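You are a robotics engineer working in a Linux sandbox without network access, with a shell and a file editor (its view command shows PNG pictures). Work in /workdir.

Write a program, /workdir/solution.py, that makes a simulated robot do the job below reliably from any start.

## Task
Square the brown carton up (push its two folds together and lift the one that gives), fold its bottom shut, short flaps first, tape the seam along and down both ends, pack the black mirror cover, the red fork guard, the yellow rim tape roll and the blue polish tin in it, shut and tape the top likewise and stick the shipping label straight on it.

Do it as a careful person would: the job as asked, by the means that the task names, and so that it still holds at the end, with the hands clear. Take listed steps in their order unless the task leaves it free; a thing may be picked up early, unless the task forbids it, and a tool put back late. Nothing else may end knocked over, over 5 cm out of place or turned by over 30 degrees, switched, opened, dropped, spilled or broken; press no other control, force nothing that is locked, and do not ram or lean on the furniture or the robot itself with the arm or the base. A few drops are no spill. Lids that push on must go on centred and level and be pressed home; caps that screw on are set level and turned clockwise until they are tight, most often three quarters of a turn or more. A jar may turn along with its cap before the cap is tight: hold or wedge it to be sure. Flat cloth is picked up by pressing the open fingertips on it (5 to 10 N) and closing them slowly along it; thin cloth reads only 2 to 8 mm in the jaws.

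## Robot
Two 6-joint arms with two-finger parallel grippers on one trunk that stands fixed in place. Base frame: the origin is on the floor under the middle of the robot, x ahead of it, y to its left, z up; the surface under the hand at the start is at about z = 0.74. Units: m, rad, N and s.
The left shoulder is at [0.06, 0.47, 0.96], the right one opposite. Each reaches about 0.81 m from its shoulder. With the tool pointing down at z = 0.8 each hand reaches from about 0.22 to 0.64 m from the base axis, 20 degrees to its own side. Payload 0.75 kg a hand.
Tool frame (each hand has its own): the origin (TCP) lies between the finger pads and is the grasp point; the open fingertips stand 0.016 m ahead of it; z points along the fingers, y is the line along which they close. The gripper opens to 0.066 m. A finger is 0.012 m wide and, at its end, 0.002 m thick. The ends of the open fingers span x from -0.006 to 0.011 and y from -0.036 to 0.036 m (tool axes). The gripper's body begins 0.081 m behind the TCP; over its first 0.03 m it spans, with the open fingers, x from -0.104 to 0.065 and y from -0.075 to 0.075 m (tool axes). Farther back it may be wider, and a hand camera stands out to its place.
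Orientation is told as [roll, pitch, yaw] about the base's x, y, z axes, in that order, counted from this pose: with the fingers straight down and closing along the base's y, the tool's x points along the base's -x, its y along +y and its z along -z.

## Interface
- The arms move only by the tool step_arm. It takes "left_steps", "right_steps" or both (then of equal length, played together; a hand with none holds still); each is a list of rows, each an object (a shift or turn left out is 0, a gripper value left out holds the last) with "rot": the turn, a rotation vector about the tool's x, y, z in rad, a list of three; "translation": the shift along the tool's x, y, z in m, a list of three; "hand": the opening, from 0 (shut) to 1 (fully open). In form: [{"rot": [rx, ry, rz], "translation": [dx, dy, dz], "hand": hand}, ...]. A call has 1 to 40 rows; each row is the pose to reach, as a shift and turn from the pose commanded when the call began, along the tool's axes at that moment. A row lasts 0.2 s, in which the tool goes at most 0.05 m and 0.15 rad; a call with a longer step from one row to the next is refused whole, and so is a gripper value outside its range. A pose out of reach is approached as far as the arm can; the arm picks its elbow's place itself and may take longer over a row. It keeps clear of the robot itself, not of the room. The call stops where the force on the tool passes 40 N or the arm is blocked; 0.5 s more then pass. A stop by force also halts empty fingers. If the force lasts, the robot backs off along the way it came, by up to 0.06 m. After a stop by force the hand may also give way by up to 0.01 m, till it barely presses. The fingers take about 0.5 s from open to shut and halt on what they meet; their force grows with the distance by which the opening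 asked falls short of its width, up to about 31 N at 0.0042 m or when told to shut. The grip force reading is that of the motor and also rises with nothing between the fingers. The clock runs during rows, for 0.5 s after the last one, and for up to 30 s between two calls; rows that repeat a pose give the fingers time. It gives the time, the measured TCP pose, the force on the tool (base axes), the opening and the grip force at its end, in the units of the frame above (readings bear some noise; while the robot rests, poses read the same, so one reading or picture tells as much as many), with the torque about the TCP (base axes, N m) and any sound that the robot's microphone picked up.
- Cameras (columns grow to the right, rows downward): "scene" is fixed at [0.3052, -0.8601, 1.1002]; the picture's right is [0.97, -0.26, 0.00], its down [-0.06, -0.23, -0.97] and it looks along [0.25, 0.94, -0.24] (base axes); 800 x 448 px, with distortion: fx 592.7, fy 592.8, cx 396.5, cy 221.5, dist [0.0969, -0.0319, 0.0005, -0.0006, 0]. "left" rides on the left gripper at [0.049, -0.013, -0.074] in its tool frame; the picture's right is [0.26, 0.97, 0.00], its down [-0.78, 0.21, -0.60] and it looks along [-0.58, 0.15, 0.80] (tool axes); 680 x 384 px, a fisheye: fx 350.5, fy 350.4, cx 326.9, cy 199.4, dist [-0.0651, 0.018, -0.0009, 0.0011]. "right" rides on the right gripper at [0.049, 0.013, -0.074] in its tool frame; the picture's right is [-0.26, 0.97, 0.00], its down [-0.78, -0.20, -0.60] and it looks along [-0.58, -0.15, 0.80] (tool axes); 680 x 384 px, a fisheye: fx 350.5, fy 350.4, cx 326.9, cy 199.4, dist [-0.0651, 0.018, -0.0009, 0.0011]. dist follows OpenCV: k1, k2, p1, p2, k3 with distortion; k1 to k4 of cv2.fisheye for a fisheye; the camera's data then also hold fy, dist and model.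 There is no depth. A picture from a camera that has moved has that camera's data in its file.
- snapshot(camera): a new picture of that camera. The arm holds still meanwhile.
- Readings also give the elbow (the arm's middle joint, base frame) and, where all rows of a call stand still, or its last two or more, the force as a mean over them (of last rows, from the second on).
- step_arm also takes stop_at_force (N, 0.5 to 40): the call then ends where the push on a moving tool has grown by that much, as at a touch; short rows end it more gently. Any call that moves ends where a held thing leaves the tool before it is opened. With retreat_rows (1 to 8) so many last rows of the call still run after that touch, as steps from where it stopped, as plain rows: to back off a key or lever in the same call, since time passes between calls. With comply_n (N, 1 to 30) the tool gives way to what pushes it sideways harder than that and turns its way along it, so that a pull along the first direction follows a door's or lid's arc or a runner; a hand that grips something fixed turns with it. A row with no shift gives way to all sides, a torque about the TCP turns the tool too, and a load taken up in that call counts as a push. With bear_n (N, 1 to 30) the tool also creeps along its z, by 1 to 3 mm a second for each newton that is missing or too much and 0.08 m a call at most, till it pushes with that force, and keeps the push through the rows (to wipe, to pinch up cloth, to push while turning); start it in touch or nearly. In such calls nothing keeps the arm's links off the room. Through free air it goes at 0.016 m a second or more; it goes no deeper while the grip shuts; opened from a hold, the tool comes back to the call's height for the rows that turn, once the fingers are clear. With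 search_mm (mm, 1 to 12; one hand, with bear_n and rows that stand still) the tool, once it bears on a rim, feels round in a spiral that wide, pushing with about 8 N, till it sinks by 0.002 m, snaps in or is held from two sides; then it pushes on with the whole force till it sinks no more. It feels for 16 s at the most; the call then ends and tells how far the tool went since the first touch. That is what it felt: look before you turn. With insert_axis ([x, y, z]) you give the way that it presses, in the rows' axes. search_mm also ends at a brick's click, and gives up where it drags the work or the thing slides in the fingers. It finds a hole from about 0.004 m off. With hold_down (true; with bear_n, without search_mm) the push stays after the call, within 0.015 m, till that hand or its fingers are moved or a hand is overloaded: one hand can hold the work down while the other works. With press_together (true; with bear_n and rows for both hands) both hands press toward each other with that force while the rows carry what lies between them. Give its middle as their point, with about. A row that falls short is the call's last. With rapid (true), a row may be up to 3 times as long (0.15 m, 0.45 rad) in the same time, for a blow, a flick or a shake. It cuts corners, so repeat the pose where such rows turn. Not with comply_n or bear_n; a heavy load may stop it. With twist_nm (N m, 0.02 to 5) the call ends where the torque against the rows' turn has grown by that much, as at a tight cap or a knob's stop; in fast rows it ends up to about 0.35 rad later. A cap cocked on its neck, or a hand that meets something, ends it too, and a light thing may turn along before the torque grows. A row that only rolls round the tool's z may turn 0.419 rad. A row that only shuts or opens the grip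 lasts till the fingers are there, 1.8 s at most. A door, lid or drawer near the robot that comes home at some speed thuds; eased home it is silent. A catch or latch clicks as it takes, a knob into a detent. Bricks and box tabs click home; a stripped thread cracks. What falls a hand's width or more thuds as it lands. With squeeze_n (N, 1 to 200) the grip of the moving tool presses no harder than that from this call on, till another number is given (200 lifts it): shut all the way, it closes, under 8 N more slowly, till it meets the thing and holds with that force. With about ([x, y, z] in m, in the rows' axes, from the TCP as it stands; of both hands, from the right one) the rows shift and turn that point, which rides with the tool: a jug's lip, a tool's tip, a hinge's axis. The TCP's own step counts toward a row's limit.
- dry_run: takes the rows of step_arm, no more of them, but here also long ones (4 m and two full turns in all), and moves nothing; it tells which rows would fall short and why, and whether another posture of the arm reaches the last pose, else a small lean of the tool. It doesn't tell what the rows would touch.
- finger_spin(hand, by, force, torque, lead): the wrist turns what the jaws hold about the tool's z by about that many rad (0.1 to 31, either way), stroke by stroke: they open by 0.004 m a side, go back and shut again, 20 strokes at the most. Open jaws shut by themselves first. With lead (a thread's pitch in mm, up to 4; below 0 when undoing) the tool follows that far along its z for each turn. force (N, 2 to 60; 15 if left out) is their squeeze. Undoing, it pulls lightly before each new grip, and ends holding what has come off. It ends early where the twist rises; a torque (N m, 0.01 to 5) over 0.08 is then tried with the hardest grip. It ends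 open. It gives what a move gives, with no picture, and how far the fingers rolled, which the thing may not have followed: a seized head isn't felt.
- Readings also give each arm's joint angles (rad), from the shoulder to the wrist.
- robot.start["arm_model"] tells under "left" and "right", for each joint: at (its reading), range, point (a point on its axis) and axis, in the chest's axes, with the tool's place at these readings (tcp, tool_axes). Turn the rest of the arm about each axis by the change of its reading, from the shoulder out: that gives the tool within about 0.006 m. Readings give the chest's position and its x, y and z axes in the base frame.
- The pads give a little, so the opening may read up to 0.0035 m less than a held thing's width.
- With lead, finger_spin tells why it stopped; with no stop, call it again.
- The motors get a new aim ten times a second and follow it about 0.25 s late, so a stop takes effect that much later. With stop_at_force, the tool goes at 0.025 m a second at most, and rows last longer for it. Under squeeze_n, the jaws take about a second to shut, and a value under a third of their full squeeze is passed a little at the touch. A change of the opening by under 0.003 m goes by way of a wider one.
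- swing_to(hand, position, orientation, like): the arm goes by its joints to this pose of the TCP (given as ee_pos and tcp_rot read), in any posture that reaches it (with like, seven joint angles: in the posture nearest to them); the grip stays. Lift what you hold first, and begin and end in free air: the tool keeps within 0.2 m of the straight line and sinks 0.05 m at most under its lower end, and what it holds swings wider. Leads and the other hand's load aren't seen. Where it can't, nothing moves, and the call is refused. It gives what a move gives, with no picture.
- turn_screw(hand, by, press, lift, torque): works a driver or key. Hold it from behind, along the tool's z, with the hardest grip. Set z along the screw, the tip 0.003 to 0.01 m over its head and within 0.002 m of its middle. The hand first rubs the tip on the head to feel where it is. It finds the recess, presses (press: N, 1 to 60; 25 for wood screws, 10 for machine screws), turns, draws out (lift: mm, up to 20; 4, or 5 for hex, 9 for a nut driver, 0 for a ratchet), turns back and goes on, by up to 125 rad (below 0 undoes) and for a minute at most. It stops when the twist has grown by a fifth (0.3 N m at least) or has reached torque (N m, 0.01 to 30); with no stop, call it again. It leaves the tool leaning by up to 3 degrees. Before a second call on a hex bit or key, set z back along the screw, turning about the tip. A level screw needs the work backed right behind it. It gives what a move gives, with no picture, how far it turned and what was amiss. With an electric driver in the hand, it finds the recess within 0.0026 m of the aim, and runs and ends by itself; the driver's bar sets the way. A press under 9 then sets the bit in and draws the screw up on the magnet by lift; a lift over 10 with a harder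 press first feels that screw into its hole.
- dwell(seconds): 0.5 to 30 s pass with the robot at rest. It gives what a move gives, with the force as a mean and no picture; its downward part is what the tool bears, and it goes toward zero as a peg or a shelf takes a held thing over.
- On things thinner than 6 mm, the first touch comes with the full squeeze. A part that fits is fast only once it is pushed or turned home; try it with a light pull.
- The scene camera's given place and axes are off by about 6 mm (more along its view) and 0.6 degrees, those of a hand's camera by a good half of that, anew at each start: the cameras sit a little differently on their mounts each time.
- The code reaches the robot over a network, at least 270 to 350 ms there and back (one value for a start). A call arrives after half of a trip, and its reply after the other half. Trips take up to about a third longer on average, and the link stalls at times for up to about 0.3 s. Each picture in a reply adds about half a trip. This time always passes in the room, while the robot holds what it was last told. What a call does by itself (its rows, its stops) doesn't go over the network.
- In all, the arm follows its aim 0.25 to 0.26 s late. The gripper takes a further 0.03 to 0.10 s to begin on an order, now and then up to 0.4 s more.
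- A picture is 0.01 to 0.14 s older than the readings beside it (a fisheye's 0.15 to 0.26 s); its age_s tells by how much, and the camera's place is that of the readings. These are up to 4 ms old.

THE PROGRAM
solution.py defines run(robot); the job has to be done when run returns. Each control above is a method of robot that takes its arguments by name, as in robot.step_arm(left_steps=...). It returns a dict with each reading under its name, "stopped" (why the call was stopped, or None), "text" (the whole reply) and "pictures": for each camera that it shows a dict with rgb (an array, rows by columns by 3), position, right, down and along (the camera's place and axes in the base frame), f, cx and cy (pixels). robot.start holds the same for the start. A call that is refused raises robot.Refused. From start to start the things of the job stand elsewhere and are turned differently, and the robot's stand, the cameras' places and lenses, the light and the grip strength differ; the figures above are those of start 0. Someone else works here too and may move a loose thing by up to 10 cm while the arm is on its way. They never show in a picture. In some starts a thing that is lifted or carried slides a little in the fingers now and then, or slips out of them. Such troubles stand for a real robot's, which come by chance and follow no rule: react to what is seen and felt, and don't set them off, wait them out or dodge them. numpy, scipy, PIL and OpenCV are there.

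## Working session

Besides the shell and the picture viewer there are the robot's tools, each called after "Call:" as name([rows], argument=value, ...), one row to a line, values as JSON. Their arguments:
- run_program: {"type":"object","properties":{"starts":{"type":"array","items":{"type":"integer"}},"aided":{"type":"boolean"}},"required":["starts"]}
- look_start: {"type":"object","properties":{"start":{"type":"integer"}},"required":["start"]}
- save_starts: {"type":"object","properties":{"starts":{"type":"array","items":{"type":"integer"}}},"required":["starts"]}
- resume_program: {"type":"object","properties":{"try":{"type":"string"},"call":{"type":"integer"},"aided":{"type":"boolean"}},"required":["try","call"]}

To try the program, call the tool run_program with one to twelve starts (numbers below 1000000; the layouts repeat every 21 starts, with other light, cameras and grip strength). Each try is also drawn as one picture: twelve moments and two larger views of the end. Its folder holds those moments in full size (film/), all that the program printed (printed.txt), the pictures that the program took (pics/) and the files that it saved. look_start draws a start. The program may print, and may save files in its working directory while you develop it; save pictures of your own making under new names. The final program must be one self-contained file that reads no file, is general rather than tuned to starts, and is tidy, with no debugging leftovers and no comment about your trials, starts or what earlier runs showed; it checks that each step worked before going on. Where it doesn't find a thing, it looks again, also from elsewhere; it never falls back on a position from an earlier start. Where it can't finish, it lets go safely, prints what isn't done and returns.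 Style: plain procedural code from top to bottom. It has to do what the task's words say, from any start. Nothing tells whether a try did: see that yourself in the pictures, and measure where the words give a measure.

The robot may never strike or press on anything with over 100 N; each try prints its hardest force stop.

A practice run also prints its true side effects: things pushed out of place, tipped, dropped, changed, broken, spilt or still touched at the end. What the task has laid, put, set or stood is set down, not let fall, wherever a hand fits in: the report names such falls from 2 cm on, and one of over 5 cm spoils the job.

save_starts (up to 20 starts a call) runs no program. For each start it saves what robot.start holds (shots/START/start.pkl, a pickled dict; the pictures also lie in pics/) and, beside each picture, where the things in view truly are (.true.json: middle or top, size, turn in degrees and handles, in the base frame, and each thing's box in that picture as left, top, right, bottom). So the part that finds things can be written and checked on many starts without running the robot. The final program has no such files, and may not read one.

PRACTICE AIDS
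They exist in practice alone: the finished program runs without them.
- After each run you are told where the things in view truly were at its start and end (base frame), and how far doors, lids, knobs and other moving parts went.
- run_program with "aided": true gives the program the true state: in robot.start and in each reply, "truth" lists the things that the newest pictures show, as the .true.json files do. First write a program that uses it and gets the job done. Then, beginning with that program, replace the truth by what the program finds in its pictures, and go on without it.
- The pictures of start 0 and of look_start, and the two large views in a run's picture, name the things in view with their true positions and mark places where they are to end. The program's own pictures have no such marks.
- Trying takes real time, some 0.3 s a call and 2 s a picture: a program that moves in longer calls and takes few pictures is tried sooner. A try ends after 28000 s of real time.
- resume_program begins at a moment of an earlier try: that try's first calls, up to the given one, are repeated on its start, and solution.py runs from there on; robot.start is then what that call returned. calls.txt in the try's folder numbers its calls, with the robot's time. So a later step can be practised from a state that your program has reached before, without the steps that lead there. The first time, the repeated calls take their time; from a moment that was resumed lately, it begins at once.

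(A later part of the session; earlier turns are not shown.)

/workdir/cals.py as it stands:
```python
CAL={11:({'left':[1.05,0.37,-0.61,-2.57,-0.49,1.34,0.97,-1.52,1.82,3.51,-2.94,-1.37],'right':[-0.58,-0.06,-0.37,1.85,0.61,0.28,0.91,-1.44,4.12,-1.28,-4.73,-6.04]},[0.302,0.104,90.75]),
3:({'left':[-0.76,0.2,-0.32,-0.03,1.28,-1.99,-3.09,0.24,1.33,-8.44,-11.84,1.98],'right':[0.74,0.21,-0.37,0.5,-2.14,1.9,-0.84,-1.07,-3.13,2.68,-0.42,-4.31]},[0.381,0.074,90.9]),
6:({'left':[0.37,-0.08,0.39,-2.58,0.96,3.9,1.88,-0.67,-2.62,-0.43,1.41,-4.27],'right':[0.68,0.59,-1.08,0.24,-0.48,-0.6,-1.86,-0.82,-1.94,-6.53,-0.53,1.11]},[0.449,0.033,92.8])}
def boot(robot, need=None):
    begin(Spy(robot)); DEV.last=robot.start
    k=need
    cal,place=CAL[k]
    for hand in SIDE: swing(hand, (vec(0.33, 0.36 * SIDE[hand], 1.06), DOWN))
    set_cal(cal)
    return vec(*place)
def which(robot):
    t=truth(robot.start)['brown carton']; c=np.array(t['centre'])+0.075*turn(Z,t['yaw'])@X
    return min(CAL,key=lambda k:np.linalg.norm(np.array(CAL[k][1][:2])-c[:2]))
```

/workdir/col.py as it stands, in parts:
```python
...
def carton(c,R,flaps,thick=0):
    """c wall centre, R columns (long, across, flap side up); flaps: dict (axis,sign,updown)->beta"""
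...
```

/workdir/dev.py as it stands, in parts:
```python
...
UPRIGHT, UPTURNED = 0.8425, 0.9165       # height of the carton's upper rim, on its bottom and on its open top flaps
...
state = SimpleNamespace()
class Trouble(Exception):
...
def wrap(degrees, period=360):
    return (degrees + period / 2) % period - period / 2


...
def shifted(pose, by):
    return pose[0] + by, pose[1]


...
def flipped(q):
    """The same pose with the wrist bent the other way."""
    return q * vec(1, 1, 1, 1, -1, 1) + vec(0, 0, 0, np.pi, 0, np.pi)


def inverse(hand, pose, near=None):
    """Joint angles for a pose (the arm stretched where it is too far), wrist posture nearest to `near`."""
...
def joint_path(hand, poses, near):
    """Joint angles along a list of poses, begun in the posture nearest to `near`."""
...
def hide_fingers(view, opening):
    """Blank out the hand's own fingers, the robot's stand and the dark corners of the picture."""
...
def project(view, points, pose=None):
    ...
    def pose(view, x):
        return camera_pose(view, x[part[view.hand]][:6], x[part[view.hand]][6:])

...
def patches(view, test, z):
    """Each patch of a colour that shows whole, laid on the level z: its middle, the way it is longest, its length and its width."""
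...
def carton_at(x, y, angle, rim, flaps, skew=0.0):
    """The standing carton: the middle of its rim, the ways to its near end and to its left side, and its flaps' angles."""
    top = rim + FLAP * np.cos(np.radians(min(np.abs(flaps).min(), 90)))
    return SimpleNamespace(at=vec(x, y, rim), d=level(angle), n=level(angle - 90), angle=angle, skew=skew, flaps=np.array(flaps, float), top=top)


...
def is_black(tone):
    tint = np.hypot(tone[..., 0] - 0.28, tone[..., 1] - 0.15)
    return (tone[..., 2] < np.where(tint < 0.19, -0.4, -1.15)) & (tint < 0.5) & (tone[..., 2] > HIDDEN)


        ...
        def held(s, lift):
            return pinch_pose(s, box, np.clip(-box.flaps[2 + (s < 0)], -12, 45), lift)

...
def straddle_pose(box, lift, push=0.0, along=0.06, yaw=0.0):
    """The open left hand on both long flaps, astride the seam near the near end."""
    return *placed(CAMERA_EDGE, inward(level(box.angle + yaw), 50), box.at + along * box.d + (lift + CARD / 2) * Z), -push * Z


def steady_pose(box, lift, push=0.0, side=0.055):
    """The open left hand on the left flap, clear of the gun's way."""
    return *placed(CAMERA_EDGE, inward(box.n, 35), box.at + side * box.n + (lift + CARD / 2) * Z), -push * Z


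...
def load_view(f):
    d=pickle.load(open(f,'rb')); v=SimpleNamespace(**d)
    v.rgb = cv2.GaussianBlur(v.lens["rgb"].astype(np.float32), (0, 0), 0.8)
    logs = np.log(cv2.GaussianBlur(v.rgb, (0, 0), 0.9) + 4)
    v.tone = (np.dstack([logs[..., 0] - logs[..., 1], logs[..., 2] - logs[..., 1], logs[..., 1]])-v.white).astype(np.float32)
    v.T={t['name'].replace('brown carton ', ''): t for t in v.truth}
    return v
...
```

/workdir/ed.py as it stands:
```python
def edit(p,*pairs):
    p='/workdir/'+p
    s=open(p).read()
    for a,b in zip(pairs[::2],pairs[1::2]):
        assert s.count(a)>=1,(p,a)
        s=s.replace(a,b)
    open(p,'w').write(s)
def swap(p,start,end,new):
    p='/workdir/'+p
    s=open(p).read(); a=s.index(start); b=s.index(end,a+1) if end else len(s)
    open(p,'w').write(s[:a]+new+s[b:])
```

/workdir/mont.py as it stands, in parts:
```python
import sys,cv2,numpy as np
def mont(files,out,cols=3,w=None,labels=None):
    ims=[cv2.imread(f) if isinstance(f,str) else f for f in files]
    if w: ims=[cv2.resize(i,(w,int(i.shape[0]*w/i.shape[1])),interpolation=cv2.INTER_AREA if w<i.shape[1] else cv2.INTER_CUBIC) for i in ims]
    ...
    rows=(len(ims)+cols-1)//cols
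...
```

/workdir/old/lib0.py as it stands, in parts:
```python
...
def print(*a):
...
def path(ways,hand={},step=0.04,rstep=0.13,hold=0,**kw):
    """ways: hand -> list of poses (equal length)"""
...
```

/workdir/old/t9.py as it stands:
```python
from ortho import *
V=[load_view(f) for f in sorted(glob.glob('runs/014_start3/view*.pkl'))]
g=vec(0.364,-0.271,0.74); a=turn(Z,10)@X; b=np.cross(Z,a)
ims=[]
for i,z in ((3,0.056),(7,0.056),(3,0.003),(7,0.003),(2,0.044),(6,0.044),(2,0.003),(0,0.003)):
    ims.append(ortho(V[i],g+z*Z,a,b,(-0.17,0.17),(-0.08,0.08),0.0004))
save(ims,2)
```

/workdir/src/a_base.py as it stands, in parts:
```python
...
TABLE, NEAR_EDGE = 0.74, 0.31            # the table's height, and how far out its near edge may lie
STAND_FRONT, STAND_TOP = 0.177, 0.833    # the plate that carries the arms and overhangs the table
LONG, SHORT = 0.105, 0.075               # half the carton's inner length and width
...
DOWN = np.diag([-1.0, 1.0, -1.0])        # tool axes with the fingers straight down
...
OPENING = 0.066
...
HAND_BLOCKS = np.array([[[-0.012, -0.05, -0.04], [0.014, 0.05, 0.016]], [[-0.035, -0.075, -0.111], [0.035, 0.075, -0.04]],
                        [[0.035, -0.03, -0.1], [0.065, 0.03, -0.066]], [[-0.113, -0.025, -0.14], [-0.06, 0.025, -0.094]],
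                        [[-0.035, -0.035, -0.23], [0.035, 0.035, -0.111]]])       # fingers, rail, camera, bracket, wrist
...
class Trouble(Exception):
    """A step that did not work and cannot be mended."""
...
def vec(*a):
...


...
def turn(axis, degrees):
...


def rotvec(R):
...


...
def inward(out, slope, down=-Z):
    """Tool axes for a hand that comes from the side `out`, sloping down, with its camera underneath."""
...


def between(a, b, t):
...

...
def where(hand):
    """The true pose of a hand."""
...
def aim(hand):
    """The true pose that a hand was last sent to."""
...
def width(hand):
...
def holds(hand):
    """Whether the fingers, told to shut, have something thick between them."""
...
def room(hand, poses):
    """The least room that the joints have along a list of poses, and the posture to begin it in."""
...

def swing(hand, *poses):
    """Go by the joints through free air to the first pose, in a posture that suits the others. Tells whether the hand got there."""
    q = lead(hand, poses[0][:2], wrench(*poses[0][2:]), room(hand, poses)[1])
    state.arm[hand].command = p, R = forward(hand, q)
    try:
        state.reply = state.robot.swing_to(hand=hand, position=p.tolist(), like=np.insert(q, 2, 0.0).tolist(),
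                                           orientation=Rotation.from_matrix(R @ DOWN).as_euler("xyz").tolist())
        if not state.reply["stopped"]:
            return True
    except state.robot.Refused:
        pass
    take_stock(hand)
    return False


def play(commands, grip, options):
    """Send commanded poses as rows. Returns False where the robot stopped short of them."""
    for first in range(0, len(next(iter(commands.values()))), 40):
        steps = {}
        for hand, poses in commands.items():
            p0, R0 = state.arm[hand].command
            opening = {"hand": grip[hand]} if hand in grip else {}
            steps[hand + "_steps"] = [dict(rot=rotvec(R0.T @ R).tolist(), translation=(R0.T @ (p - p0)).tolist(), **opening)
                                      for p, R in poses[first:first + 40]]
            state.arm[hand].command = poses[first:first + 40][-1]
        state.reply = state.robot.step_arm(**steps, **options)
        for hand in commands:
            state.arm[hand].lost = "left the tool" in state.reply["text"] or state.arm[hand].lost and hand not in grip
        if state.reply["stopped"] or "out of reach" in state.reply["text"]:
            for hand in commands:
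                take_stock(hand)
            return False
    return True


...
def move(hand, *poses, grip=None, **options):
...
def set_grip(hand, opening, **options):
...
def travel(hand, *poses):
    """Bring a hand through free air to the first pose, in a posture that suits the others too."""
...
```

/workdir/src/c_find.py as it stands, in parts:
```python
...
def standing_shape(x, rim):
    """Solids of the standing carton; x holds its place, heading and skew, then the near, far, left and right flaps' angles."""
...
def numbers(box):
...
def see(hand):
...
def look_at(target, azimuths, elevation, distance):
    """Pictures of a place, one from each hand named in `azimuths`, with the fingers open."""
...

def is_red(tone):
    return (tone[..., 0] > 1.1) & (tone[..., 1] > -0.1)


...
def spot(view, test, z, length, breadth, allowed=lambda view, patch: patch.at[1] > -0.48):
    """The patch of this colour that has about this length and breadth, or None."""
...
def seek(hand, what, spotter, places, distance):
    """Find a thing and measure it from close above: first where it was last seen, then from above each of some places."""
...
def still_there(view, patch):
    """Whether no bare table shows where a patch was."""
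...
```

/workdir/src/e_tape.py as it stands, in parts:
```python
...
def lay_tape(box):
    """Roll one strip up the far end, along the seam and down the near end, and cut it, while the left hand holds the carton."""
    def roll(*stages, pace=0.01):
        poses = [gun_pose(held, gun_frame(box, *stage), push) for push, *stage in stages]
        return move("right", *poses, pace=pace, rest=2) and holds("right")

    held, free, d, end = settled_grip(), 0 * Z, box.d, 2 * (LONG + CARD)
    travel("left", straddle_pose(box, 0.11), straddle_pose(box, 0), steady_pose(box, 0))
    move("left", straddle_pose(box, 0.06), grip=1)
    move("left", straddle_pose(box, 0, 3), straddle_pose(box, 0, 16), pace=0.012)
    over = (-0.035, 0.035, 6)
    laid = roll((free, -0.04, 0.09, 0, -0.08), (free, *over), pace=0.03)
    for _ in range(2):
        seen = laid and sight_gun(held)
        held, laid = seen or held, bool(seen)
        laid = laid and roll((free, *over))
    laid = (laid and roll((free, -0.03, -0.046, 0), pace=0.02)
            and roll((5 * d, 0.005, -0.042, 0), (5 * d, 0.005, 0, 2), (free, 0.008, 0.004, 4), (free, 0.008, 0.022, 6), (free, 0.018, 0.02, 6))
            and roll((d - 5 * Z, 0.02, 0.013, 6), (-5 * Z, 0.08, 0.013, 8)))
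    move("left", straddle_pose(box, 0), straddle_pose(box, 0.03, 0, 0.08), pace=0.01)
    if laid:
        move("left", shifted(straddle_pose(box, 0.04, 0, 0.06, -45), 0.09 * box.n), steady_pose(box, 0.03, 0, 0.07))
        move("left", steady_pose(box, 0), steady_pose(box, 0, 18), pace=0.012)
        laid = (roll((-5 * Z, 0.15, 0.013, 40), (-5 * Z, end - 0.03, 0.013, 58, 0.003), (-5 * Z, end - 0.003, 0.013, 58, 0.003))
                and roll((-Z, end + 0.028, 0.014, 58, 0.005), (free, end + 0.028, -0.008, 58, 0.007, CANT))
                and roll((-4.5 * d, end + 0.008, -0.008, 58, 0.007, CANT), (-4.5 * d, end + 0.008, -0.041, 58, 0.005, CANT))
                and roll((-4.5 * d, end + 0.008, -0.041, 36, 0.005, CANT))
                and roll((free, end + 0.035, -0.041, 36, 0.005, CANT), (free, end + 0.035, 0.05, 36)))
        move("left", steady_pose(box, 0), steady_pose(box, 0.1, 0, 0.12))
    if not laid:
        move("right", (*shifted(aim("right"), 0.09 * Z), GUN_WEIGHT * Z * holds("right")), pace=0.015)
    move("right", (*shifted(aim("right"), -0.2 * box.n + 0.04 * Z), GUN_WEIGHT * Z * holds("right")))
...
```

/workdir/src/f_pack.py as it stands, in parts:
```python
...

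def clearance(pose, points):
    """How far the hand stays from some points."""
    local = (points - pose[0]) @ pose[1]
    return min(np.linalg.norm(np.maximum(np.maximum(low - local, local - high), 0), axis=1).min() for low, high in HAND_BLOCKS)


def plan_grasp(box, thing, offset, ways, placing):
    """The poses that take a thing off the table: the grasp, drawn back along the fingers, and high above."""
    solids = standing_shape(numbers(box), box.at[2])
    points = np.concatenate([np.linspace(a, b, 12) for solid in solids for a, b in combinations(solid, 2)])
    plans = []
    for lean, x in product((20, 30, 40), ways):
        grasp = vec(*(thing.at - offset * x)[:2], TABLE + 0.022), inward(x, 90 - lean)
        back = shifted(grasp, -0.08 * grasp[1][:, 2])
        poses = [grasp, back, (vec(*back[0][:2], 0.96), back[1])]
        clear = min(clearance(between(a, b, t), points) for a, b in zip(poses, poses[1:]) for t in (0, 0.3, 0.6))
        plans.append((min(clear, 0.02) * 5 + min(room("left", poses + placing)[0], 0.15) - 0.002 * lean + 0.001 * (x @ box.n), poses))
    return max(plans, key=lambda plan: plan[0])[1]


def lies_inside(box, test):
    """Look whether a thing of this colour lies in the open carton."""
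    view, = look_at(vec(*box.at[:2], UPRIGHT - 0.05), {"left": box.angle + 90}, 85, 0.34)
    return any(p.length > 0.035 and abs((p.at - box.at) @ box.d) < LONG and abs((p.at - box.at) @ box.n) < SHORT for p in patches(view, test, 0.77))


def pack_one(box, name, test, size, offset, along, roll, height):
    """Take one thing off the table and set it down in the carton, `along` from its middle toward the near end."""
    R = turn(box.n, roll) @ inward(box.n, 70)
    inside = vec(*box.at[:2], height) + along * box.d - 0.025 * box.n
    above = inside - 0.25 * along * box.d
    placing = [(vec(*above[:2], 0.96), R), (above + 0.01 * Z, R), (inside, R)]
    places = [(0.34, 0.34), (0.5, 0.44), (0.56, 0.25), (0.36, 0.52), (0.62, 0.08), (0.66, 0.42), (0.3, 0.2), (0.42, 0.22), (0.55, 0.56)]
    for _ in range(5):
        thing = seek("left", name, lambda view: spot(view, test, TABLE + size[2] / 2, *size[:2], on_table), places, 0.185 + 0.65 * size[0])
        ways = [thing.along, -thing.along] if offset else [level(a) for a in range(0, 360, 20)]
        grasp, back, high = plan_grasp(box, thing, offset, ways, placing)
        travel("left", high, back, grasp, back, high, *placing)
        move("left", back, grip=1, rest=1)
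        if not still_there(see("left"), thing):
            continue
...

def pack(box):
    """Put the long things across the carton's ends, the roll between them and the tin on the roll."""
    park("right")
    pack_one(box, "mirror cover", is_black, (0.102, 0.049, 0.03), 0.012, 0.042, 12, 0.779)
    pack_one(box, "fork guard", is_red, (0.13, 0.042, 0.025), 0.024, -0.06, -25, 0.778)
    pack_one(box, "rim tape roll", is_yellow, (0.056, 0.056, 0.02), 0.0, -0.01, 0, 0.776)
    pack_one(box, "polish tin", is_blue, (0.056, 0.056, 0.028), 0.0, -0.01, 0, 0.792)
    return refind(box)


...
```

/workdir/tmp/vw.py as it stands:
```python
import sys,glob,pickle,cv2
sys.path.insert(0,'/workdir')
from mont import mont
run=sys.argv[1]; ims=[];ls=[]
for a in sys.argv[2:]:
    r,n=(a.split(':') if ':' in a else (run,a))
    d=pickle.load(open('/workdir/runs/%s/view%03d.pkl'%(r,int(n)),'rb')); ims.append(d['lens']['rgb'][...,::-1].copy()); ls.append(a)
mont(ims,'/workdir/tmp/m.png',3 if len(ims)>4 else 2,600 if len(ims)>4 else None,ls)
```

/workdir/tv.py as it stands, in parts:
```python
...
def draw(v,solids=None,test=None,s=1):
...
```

View /workdir/tmp/m.png

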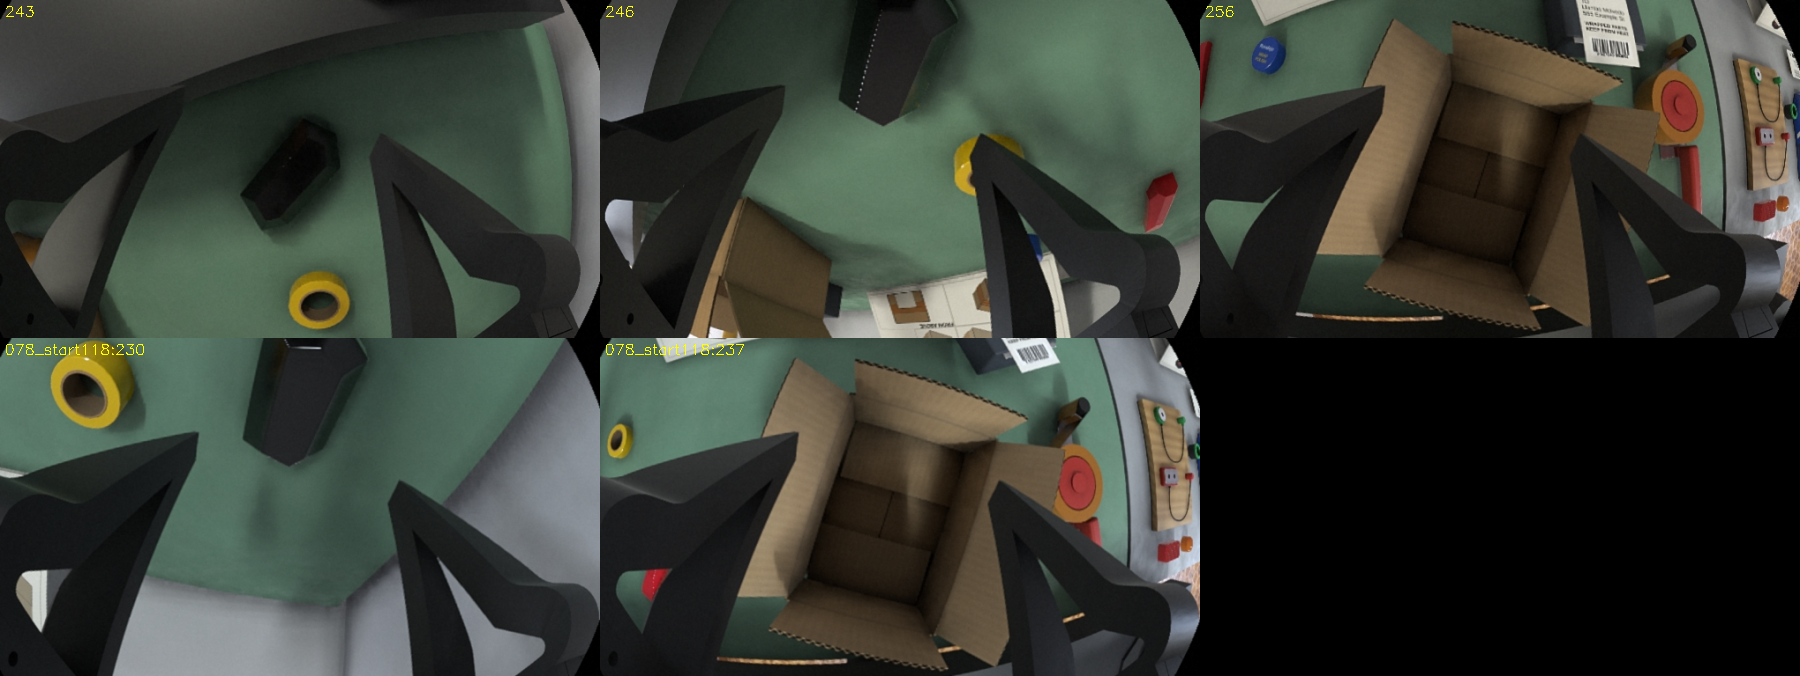

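```bash
cd /workdir; grep -H "lies_inside" runs/0[67]*/log.txt | cut -c1-100; cat tmp/t9.py; cat > tmp/t21.py <<'E'
import sys,glob; sys.path.insert(0,'/workdir')
from dev import *
out=[]
for f in sorted(glob.glob('/workdir/runs/07[18]*/view[23]*.pkl')):
    d=pickle.load(open(f,'rb')); T={t['name']:t for t in d['truth']}
    c=next((t for n,t in T.items() if 'cover' in n),None)
    if not c or abs(c['centre'][1])>0.12 or c['centre'][2]<0.757: continue
    v=SimpleNamespace(**d); p=v.pose[0]; dd=np.array(c['centre'])-p; el=np.degrees(np.arctan2(-dd[2],np.hypot(*dd[:2])))
    if el<52: continue
    v=load_view(f); px=project(v,np.array(c['centre'])+0.014*Z)[0]
    if not(5<px[0]<675 and 5<px[1]<379): continue
    t=v.tone[int(px[1]),int(px[0])]
    print(f[14:],round(el),px.round(),t)
E
python3 tmp/t21.py | head -50
```

```text
runs/071_start12/log.txt:    < #250 lies_inside = False 
runs/071_start13/log.txt:    < #266 lies_inside = False 
runs/078_start117/log.txt:    < #287 lies_inside = False 
runs/078_start118/log.txt:    < #237 lies_inside = True 
runs/078_start122/log.txt:    < #256 lies_inside = True 
runs/078_start134/log.txt:    < #288 lies_inside = False 
import sys; sys.path.insert(0,'/workdir')
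from tv import *
import dev
run=sys.argv[1]; test=getattr(dev,sys.argv[2]); ns=[int(a) for a in sys.argv[3:]]
d=glob.glob('/workdir/runs/%s'%run)[0]
ims=[]
for n in ns:
    vars(state).update(pickle.load(open(d+'/state_%d.pkl'%n,'rb')))
    v=load_view(d+'/view%03d.pkl'%n); v=hide_fingers(v,v.widths[v.hand])
    ims.append(draw(v,None,test))
    print(n,v.hand,[(p.at[:2].round(3),round(p.length*1000),round(p.width*1000)) for p in patches(v,test,0.815 if test is is_white else 0.755)])
from mont import mont
mont(ims,'/workdir/tmp/m.png',2)
071_start10/view322.pkl 56 [297. 142.] [ 0.451 -0.166 -0.12 ]
071_start10/view323.pkl 55 [360. 144.] [ 0.287  0.211 -1.852]
071_start10/view337.pkl 56 [295. 142.] [ 0.483 -0.178 -0.259]
071_start10/view338.pkl 55 [361. 144.] [ 0.445 -0.153 -0.203]
071_start10/view351.pkl 55 [292. 148.] [ 0.46  -0.17  -0.321]
071_start10/view352.pkl 56 [363. 136.] [ 0.44  -0.143 -0.048]
071_start10/view393.pkl 56 [296. 142.] [ 0.552 -0.312 -0.303]
071_start10/view394.pkl 55 [363. 145.] [ 0.46  -0.165 -0.173]
071_start10/view397.pkl 56 [342. 189.] [ 0.679 -0.597 -0.427]
071_start11/view288.pkl 56 [304. 145.] [ 0.455 -0.161  0.1  ]
071_start11/view289.pkl 54 [362. 151.] [ 0.311  0.18  -1.775]
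071_start11/view303.pkl 56 [305. 145.] [ 0.476 -0.161  0.117]
071_start11/view304.pkl 54 [361. 152.] [ 0.45  -0.163 -0.336]
071_start11/view317.pkl 55 [301. 146.] [ 0.455 -0.18  -0.126]
071_start11/view318.pkl 55 [360. 146.] [ 0.456 -0.144 -0.119]
071_start11/view360.pkl 56 [304. 146.] [ 0.473 -0.158 -0.078]
071_start11/view361.pkl 54 [360. 151.] [ 0.456 -0.159 -0.262]
071_start11/view364.pkl 55 [352. 194.] [ 0.689 -0.663 -0.233]
071_start11/view383.pkl 73 [333.  46.] [ 0.691 -0.721 -0.342]
071_start12/view250.pkl 81 [312. 238.] [ 0.471  0.142 -2.735]
071_start12/view300.pkl 56 [303. 142.] [ 0.43  -0.071 -1.077]
071_start12/view301.pkl 55 [352. 149.] [ 0.297  0.185 -1.319]
071_start12/view315.pkl 57 [306. 139.] [ 0.48  -0.181 -0.255]
071_start12/view316.pkl 54 [354. 153.] [ 0.461 -0.17  -0.179]
071_start12/view331.pkl 55 [294. 144.] [ 0.457 -0.173 -0.26 ]
071_start12/view332.pkl 56 [351. 139.] [ 0.449 -0.149  0.102]
071_start12/view373.pkl 56 [305. 143.] [ 0.469 -0.157 -0.204]
071_start12/view374.pkl 54 [355. 151.] [ 0.459 -0.166 -0.053]
071_start12/view377.pkl 55 [349. 199.] [ 0.644 -0.532 -0.359]
071_start12/view397.pkl 74 [334.  44.] [ 0.684 -0.731 -0.366]
071_start13/view266.pkl 81 [315. 243.] [ 0.374  0.081 -2.603]
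071_start13/view305.pkl 56 [303. 143.] [ 0.415 -0.125 -0.995]
071_start13/view306.pkl 54 [358. 154.] [ 0.235  0.212 -1.618]
071_start13/view320.pkl 56 [303. 141.] [ 0.471 -0.179 -0.133]
071_start13/view321.pkl 54 [357. 156.] [ 0.454 -0.165 -0.257]
071_start13/view334.pkl 55 [292. 149.] [ 0.47  -0.152 -0.316]
071_start13/view335.pkl 56 [353. 146.] [ 0.446 -0.134 -0.106]
071_start13/view376.pkl 56 [304. 144.] [ 0.458 -0.144 -0.196]
071_start13/view377.pkl 54 [358. 155.] [ 0.458 -0.169 -0.206]
071_start13/view380.pkl 56 [347. 194.] [ 0.667 -0.587 -0.396]
071_start13/view398.pkl 74 [331.  46.] [ 0.701 -0.772 -0.523]
071_start15/view285.pkl 56 [298. 139.] [ 0.456 -0.129 -0.308]
071_start15/view286.pkl 55 [358. 147.] [ 0.324  0.196 -1.763]
071_start15/view300.pkl 56 [299. 139.] [ 0.487 -0.179 -0.343]
071_start15/view301.pkl 55 [358. 147.] [ 0.464 -0.163 -0.101]
071_start15/view314.pkl 55 [290. 142.] [ 0.465 -0.177 -0.469]
071_start15/view315.pkl 57 [356. 138.] [ 0.449 -0.15  -0.012]
071_start15/view356.pkl 56 [300. 140.] [ 0.501 -0.235 -0.311]
071_start15/view357.pkl 55 [358. 146.] [ 0.462 -0.164 -0.029]
071_start15/view360.pkl 56 [344. 187.] [ 0.665 -0.616 -0.487]Exception ignored on flushing sys.stdout:
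BrokenPipeError: [Errno 32] Broken pipe
```

```bash
cd /workdir; cat > tmp/t22.py <<'E'
import sys; sys.path.insert(0,'/workdir')
from tv import *
import dev
from mont import mont
def is_sooty(tone): return is_black(tone)&(tone[...,1]>0.03)
ims=[]
for r,n in (('071_start12',250),('071_start13',266),('078_start117',287),('078_start118',237),('078_start122',256),('078_start134',288)):
    d='/workdir/runs/'+r
    vars(state).update(pickle.load(open(d+'/state_%d.pkl'%n,'rb')))
    v=load_view(d+'/view%03d.pkl'%n); v=hide_fingers(v,v.widths[v.hand])
    ims.append(draw(v,None,is_sooty)); box=state.box
    for test in (is_black,is_sooty):
        print(r,test.__name__,[(round((p.at-box.at)@box.d,3),round((p.at-box.at)@box.n,3),round(p.length*1000),round(p.width*1000)) for p in patches(v,test,0.77) if np.linalg.norm((p.at-box.at)[:2])<0.13])
mont(ims,'/workdir/tmp/m.png',3,600)
E
python3 tmp/t22.py | sed 's/np.float64//g'
```

```text
071_start12 is_black [((0.052), (-0.087), 19, 9), ((0.008), (-0.034), 21, 5), ((0.071), (-0.007), 187, 122), ((-0.041), (0.068), 36, 13), ((-0.107), (-0.072), 45, 14), ((-0.085), (0.064), 21, 16)]
071_start12 is_sooty [((0.047), (-0.008), 67, 21)]
071_start13 is_black [((0.006), (-0.036), 20, 10), ((0.071), (-0.005), 187, 127), ((-0.028), (-0.042), 25, 7), ((-0.031), (0.044), 65, 37), ((-0.09), (-0.062), 86, 39), ((-0.103), (0.021), 116, 51)]
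071_start13 is_sooty [((0.077), (-0.067), 17, 5), ((0.046), (-0.064), 31, 10), ((0.047), (-0.009), 70, 23)]
078_start117 is_black [((0.051), (-0.006), 185, 165), ((-0.008), (-0.042), 48, 20), ((-0.016), (0.004), 45, 22), ((-0.032), (0.064), 16, 16), ((-0.102), (-0.074), 69, 23), ((-0.076), (0.063), 46, 20)]
078_start117 is_sooty [((0.046), (-0.011), 70, 22)]
078_start118 is_black [((0.05), (-0.007), 187, 163), ((-0.101), (-0.068), 58, 23), ((-0.061), (0.055), 73, 34)]
078_start118 is_sooty []
078_start122 is_black [((0.065), (-0.007), 186, 136), ((0.04), (0.068), 33, 8), ((-0.024), (-0.075), 30, 11), ((-0.017), (-0.049), 26, 10), ((0.001), (0.018), 69, 49), ((-0.09), (-0.045), 19, 6), ((-0.105), (-0.075), 44, 19), ((-0.062), (0.056), 73, 35)]
078_start122 is_sooty []
078_start134 is_black [((-0.054), (-0.071), 25, 12), ((-0.015), (-0.037), 54, 22), ((0.052), (-0.009), 180, 170), ((-0.094), (-0.005), 58, 9), ((-0.047), (0.046), 130, 63)]
078_start134 is_sooty [((0.047), (-0.019), 71, 22)]
```

View /workdir/tmp/m.png

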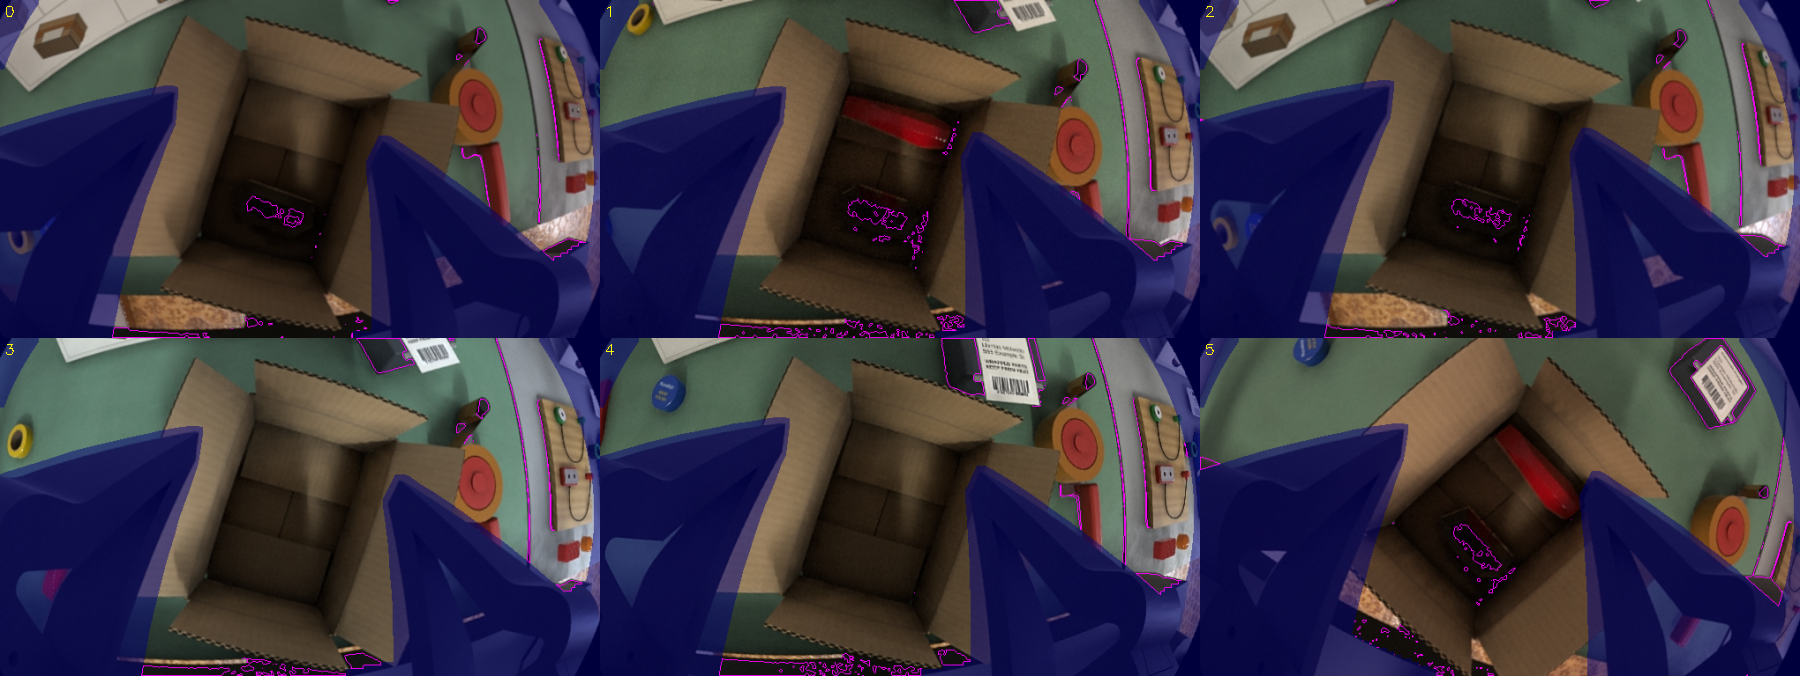

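```bash
cd /workdir; cat > tmp/t23.py <<'E'
import sys,pickle; sys.path.insert(0,'/workdir')
from dev import *
for rim in (UPRIGHT,UPTURNED):
  for x,y,a in ((0.36,-0.032,158),(0.362,-0.02,158),(0.375,-0.02,152),(0.35,-0.01,164),(0.405,-0.045,160),(0.372,0.003,148)):
    box=carton_at(x,y,a,rim,[88,88,52,52])
    old=[straddle_pose(box, 0.11), straddle_pose(box, 0), steady_pose(box, 0)]
    new=[straddle_pose(box, 0.11), straddle_pose(box, 0),straddle_pose(box, 0.03, 0, 0.08),shifted(straddle_pose(box, 0.04, 0, 0.06, -45), 0.09 * box.n), steady_pose(box, 0.03, 0, 0.07), steady_pose(box, 0),steady_pose(box, 0.1, 0, 0.12)]
    q=inverse('left',old[0][:2]); s=''
    for poses in (old,new):
        for near in (q,wrap(flipped(q),2*np.pi)):
            P=np.array(joint_path('left',poses,near)); s+=' | %.2f q4 %.1f..%.1f q5 %.1f..%.1f q6 %.1f..%.1f'%(min(map(joint_room,P)),P[:,3].min(),P[:,3].max(),P[:,4].min(),P[:,4].max(),P[:,5].min(),P[:,5].max())
    print(rim,x,y,a,s)
for n in (351,352,353,362,363):
    S=pickle.load(open('/workdir/runs/078_start121/state_%d.pkl'%n,'rb')); print(n,S['arm']['left'].target, S['box'].at,S['box'].angle)
E
python3 tmp/t23.py
```

```text
0.8425 0.36 -0.032 158  | 0.49 q4 -2.0..-0.7 q5 -1.0..0.9 q6 1.1..1.9 | 0.49 q4 1.2..2.4 q5 -0.9..1.0 q6 -2.0..-1.2 | 0.49 q4 -0.9..1.2 q5 0.2..1.2 q6 -2.0..1.6 | -2.14 q4 2.2..4.3 q5 -1.2..-0.2 q6 -5.1..-1.6
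0.8425 0.362 -0.02 158  | 0.50 q4 -2.0..-0.7 q5 -1.0..0.9 q6 1.1..1.6 | 0.50 q4 1.2..2.4 q5 -0.9..1.0 q6 -2.0..-1.6 | 0.50 q4 -0.9..1.2 q5 0.2..1.3 q6 -2.0..1.6 | -2.16 q4 2.2..4.3 q5 -1.3..-0.2 q6 -5.2..-1.6
0.8425 0.375 -0.02 152  | 0.40 q4 -1.0..1.5 q5 0.0..1.2 q6 -2.0..1.5 | -2.12 q4 2.1..4.6 q5 -1.2..-0.0 q6 -5.1..-1.7 | 0.40 q4 -0.9..1.1 q5 0.2..1.4 q6 -2.0..1.5 | -2.12 q4 2.2..4.2 q5 -1.4..-0.2 q6 -5.1..-1.7
0.8425 0.35 -0.01 164  | 0.60 q4 -1.9..-0.7 q5 -0.9..1.0 q6 0.8..2.1 | 0.59 q4 1.2..2.4 q5 -1.0..0.9 q6 -2.3..-1.0 | 0.60 q4 -0.9..1.3 q5 0.2..1.1 q6 -2.1..1.7 | -2.23 q4 2.2..4.4 q5 -1.1..-0.2 q6 -5.2..-1.5
0.8425 0.405 -0.045 160  | 0.38 q4 -0.9..1.3 q5 0.1..1.1 q6 -1.9..1.4 | -2.02 q4 2.3..4.5 q5 -1.1..-0.1 q6 -5.0..-1.7 | 0.38 q4 -0.8..1.1 q5 0.3..1.3 q6 -1.9..1.4 | -2.02 q4 2.3..4.3 q5 -1.3..-0.3 q6 -5.0..-1.7
0.8425 0.372 0.003 148  | 0.40 q4 -2.1..-0.6 q5 -1.3..0.7 q6 1.0..1.7 | 0.40 q4 1.0..2.5 q5 -0.7..1.3 q6 -2.1..-1.5 | 0.40 q4 -1.0..1.1 q5 0.2..1.5 q6 -2.0..1.5 | -2.16 q4 2.1..4.2 q5 -1.5..-0.2 q6 -5.2..-1.7
0.9165 0.36 -0.032 158  | 0.62 q4 -0.8..1.1 q5 0.2..1.1 q6 -1.8..1.3 | -1.96 q4 2.4..4.3 q5 -1.1..-0.2 q6 -5.0..-1.8 | 0.62 q4 -0.8..1.1 q5 0.4..1.3 q6 -1.8..1.3 | -1.96 q4 2.4..4.2 q5 -1.3..-0.4 q6 -5.0..-1.8
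0.9165 0.362 -0.02 158  | 0.63 q4 -0.8..1.2 q5 0.2..1.1 q6 -1.8..1.4 | -1.98 q4 2.4..4.3 q5 -1.1..-0.2 q6 -5.0..-1.8 | 0.63 q4 -0.8..1.1 q5 0.4..1.4 q6 -1.8..1.4 | -1.98 q4 2.4..4.2 q5 -1.4..-0.4 q6 -5.0..-1.8
0.9165 0.375 -0.02 152  | 0.52 q4 -0.7..1.1 q5 0.3..1.3 q6 -1.8..1.2 | -1.96 q4 2.4..4.2 q5 -1.3..-0.3 q6 -5.0..-1.9 | 0.52 q4 -0.7..1.0 q5 0.4..1.5 q6 -1.8..1.2 | -1.96 q4 2.4..4.2 q5 -1.5..-0.4 q6 -5.0..-1.9
0.9165 0.35 -0.01 164  | 0.75 q4 -0.8..1.2 q5 0.2..1.2 q6 -1.9..1.5 | -2.02 q4 2.3..4.4 q5 -1.2..-0.2 q6 -5.0..-1.7 | 0.75 q4 -0.8..1.2 q5 0.4..1.2 q6 -1.9..1.5 | -2.02 q4 2.4..4.3 q5 -1.2..-0.4 q6 -5.0..-1.7
0.9165 0.405 -0.045 160  | 0.50 q4 -0.7..1.1 q5 0.3..1.2 q6 -1.7..1.2 | -1.86 q4 2.4..4.2 q5 -1.2..-0.3 q6 -4.9..-1.9 | 0.50 q4 -0.7..1.0 q5 0.5..1.4 q6 -1.7..1.2 | -1.86 q4 2.4..4.2 q5 -1.4..-0.5 q6 -4.9..-1.9
0.9165 0.372 0.003 148  | 0.52 q4 -0.7..1.1 q5 0.2..1.4 q6 -1.9..1.1 | -2.02 q4 2.4..4.2 q5 -1.4..-0.2 q6 -5.0..-2.0 | 0.52 q4 -0.7..1.0 q5 0.4..1.6 q6 -1.9..1.1 | -2.02 q4 2.4..4.1 q5 -1.6..-0.4 q6 -5.0..-2.0
351 [ 1.287  0.379  1.501  2.443 -0.929 -1.876] [ 0.366 -0.031  0.843] 159.53955706949694
352 [ 1.287  0.441  1.58   2.364 -0.824 -1.753] [ 0.366 -0.031  0.843] 159.53955706949694
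353 [ 1.287  0.541  1.636  2.243 -0.719 -1.586] [ 0.366 -0.031  0.843] 159.53955706949694
362 [ 1.323  0.455  1.67   2.286 -0.776 -1.617] [ 0.366 -0.031  0.843] 159.53955706949694
363 [ 0.613  0.629  1.511  4.275 -1.065 -5.086] [ 0.366 -0.031  0.843] 159.53955706949694
```

```bash
cd /workdir; cp -r src old/src_078; cat > tmp/e1.py <<'E'
import sys; sys.path.insert(0,'/workdir')
from ed import *
edit('src/a_base.py','''def swing(hand, *poses):''','''def heed(reply):
    """Keep a reply, and note which hand has lost what it held."""
    state.reply = reply
    for hand, arm in state.arm.items():
        arm.lost = arm.lost or f"{hand} hand): the held thing left" in reply["text"]


def swing(hand, *poses):''',
'''        state.reply = state.robot.swing_to(hand=hand, position=p.tolist(), like=np.insert(q, 2, 0.0).tolist(),
                                           orientation=Rotation.from_matrix(R @ DOWN).as_euler("xyz").tolist())
''','''        heed(state.robot.swing_to(hand=hand, position=p.tolist(), like=np.insert(q, 2, 0.0).tolist(),
                                  orientation=Rotation.from_matrix(R @ DOWN).as_euler("xyz").tolist()))
''',
'''    for first in range(0, len(next(iter(commands.values()))), 40):
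''','''    for hand in grip:
        state.arm[hand].lost = False
    for first in range(0, len(next(iter(commands.values()))), 40):
''',
'''        state.reply = state.robot.step_arm(**steps, **options)
        for hand in commands:
            state.arm[hand].lost = "left the tool" in state.reply["text"] or state.arm[hand].lost and hand not in grip
''','''        heed(state.robot.step_arm(**steps, **options))
''')
edit('src/c_find.py','''def is_red(tone):''','''def is_jet(tone):
    """Black without the brown of card in deep shade."""
    return is_black(tone) & (tone[..., 1] > 0.03)


def is_red(tone):''')
swap('src/f_pack.py','def clearance(','def pack(box)','''def clearance(pose, points):
    """How far the hand stays from some points; below 0 where they are inside it."""
    local = (points - pose[0]) @ pose[1]
    beyond = np.array([np.maximum(low - local, local - high) for low, high in HAND_BLOCKS])
    return (np.linalg.norm(np.maximum(beyond, 0), axis=2) + np.minimum(beyond.max(2), 0)).min()


def plan_grasp(box, thing, offset, placing, tried):
    """The poses that take a thing off the table, in another way than those tried: the grasp, drawn back along the fingers, and high above."""
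    solids = standing_shape(numbers(box), box.at[2])
    edges = [np.linspace(a, b, 12) for solid in solids for a, b in combinations(solid, 2)]
    points = np.concatenate(edges + [np.linspace(vec(STAND_FRONT + 0.01, -0.1, STAND_TOP), vec(STAND_FRONT + 0.01, 0.7, STAND_TOP), 60)])
    plans = []
    for lean, aside, x in product((20, 30, 40), (0, 12, -12), [thing.along, -thing.along] if offset else map(level, range(0, 360, 20))):
        grasp = vec(*(thing.at - offset * x)[:2], TABLE + 0.022 + abs(aside) / 3000), turn(x, aside) @ inward(x, 90 - lean)
        back = shifted(grasp, -0.08 * grasp[1][:, 2])
        poses = [grasp, back, (vec(*back[0][:2], 0.96), back[1])]
        clear = min(clearance(between(a, b, t), points) for a, b in zip(poses, poses[1:]) for t in (0, 0.3, 0.6))
        again = any(np.linalg.norm(grasp[0] - p) < 0.01 and np.linalg.norm(rotvec(grasp[1].T @ R)) < 0.15 for p, R in tried)
        liking = 0.001 * (x @ box.n) - 0.002 * lean - 0.003 * abs(aside) - 0.1 * again
        plans.append((min(clear, 0.02) * 5 + min(room("left", poses + placing)[0], 0.15) + liking, poses))
    return max(plans, key=lambda plan: plan[0])[1]


def lies_inside(box, test):
    """Look whether a thing of this colour lies in the open carton."""
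    view, = look_at(vec(*box.at[:2], UPRIGHT - 0.05), {"left": box.angle + 90}, 85, 0.34)
    return any(p.length > 0.04 and abs((p.at - box.at) @ box.d) < LONG and abs((p.at - box.at) @ box.n) < SHORT
               for p in patches(view, is_jet if test is is_black else test, 0.77))


def pack_one(box, name, test, size, offset, along, roll, height):
    """Take one thing off the table, `offset` from its middle, and set it down in the carton, `along` from the middle toward the near end."""
    R = turn(box.n, roll) @ inward(box.n, 70)
    inside = vec(*box.at[:2], height) + along * box.d - 0.025 * box.n
    above = inside - 0.25 * along * box.d
    placing = [(vec(*above[:2], 0.96), R), (above + 0.01 * Z, R), (inside, R)]
    places = [(0.34, 0.34), (0.5, 0.44), (0.56, 0.25), (0.36, 0.52), (0.62, 0.08), (0.66, 0.42), (0.3, 0.2), (0.42, 0.22), (0.55, 0.56)]
    tried = []
    for _ in range(6):
        thing = seek("left", name, lambda view: spot(view, test, TABLE + size[2] / 2, *size[:2], on_table), places, 0.185 + 0.65 * size[0])
        grasp, back, high = plan_grasp(box, thing, offset, placing, tried)
        travel("left", high, back, grasp, back, high, *placing)
        move("left", back, grip=1, rest=1)
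        if not still_there(see("left"), thing):
            continue
        tried.append(grasp)
        if move("left", grasp, pace=0.01, rest=1):
            set_grip("left", 0, squeeze_n=15)
        taken = holds("left") and width("left") < OPENING - 0.004
        if taken and move("left", back, pace=0.015) and move("left", high, placing[0]) and holds("left"):
            move("left", *placing[1:], pace=0.015, rest=1)
            if holds("left") and where("left")[0][2] < UPRIGHT - 0.035:
                set_grip("left", min(1.0, (width("left") + 0.012) / OPENING), squeeze_n=200)
                move("left", shifted(placing[1], 0.01 * Z), placing[0], pace=0.02)
                return
        if not taken:
            set_grip("left", 1, squeeze_n=200)
        move("left", (vec(*aim("left")[0][:2], 0.96), aim("left")[1]), pace=0.02)
        lost = taken and not holds("left")
        if taken and not lost:
            move("left", high, back, grasp, pace=0.02)
        set_grip("left", 1, squeeze_n=200)
        if lost and lies_inside(box, test):
            return
    raise Trouble(f"the {name} could not be put in")


''')
edit('src/e_tape.py','''    travel("left", straddle_pose(box, 0.11), straddle_pose(box, 0), steady_pose(box, 0))
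    move("left", straddle_pose(box, 0.06), grip=1)
    move("left", straddle_pose(box, 0, 3), straddle_pose(box, 0, 16), pace=0.012)
    over = (-0.035, 0.035, 6)
    laid = roll((free, -0.04, 0.09, 0, -0.08), (free, *over), pace=0.03)
''','''    aside = [shifted(straddle_pose(box, 0.04, 0, 0.06, -45), 0.09 * box.n), steady_pose(box, 0.03, 0, 0.07)]
    travel("left", straddle_pose(box, 0.11), straddle_pose(box, 0), *aside, steady_pose(box, 0))
    move("left", straddle_pose(box, 0.06), grip=1)
    if not holds("right"):
        return
    over = (-0.035, 0.035, 6)
    laid = (move("left", straddle_pose(box, 0, 3), straddle_pose(box, 0, 16), pace=0.012)
            and roll((free, -0.04, 0.09, 0, -0.08), (free, *over), pace=0.03))
''','''        move("left", shifted(straddle_pose(box, 0.04, 0, 0.06, -45), 0.09 * box.n), steady_pose(box, 0.03, 0, 0.07))
        move("left", steady_pose(box, 0), steady_pose(box, 0, 18), pace=0.012)
        laid = (roll(''','''        laid = (move("left", *aside) and move("left", steady_pose(box, 0), steady_pose(box, 0, 18), pace=0.012)
                and roll(''')
E
cat ed.py; python3 tmp/e1.py; grep -h "left the tool" runs/07*/log.txt | grep -o "stopped[^:]*: the held" | sed 's/row [0-9]*/row N/' | sort | uniq -c; grep -h "^ *< .*pack_one\|w[0-9]" runs/078_start117/log.txt | head -3; python3 - <<'E'
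import pickle,glob,re
# widths read when holding goods
E
```

```text
def edit(p,*pairs):
    p='/workdir/'+p
    s=open(p).read()
    for a,b in zip(pairs[::2],pairs[1::2]):
        assert s.count(a)>=1,(p,a)
        s=s.replace(a,b)
    open(p,'w').write(s)
def swap(p,start,end,new):
    p='/workdir/'+p
    s=open(p).read(); a=s.index(start); b=s.index(end,a+1) if end else len(s)
    open(p,'w').write(s[:a]+new+s[b:])
      1 stopped (right hand): the held
      2 stopped in row N (left hand): the held
      1 stopped in row N (right hand): the held
#81    corner_pose[np.float64(88.17757650396256), 40, 0, 55, 7] L e[-1 -4 -1] F[ 4  4 -2] w50 R e[0 2 1] F[ 2 -4  1] w50 | BBF 0, BW 127, carton [0.39, 0.091, 0.78] y-92 t21, FBF 0, LBF 0, LTF 0, LW 52, RBF 0, RTF 0, RW 52
#82    corner_pose[np.float64(100.0), 90, 90, 20, 5] L e[-2 -3 -2] F[-3  4  1] w50 R e[-7  6 -1] F[-5 -3  1] w50 | BBF 0, BW 80, carton [0.294, 0.049, 0.894] y-121 t95, FBF 0, LBF 0, LTF 0, LW 99, RBF 0, RTF 0, RW 99
#83    corner_pose[np.float64(100.0), 102, 90, 20, 4] L e[-1 -3  1] F[-3  3  3] w50 R e[-3  5  1] F[-4 -5  4] w50 | BBF 0, BW 71, carton [0.291, 0.04, 0.866] y-125 t90, FBF 0, LBF 0, LTF 0, LW 108, RBF 0, RTF 0, RW 108
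```

```bash
cd /workdir; ls runs/078_start113/view1[89]* runs/078_start113/view2*; python3 tmp/vw.py 078_start113 186 192 195 198 2>&1 | tail -1
```

```text
runs/078_start113/view180.pkl
runs/078_start113/view183.pkl
runs/078_start113/view186.pkl
runs/078_start113/view189.pkl
runs/078_start113/view192.pkl
runs/078_start113/view195.pkl
runs/078_start113/view198.pkl
runs/078_start113/view201.pkl
runs/078_start113/view204.pkl
runs/078_start113/view207.pkl
runs/078_start113/view210.pkl
runs/078_start113/view214.pkl
```

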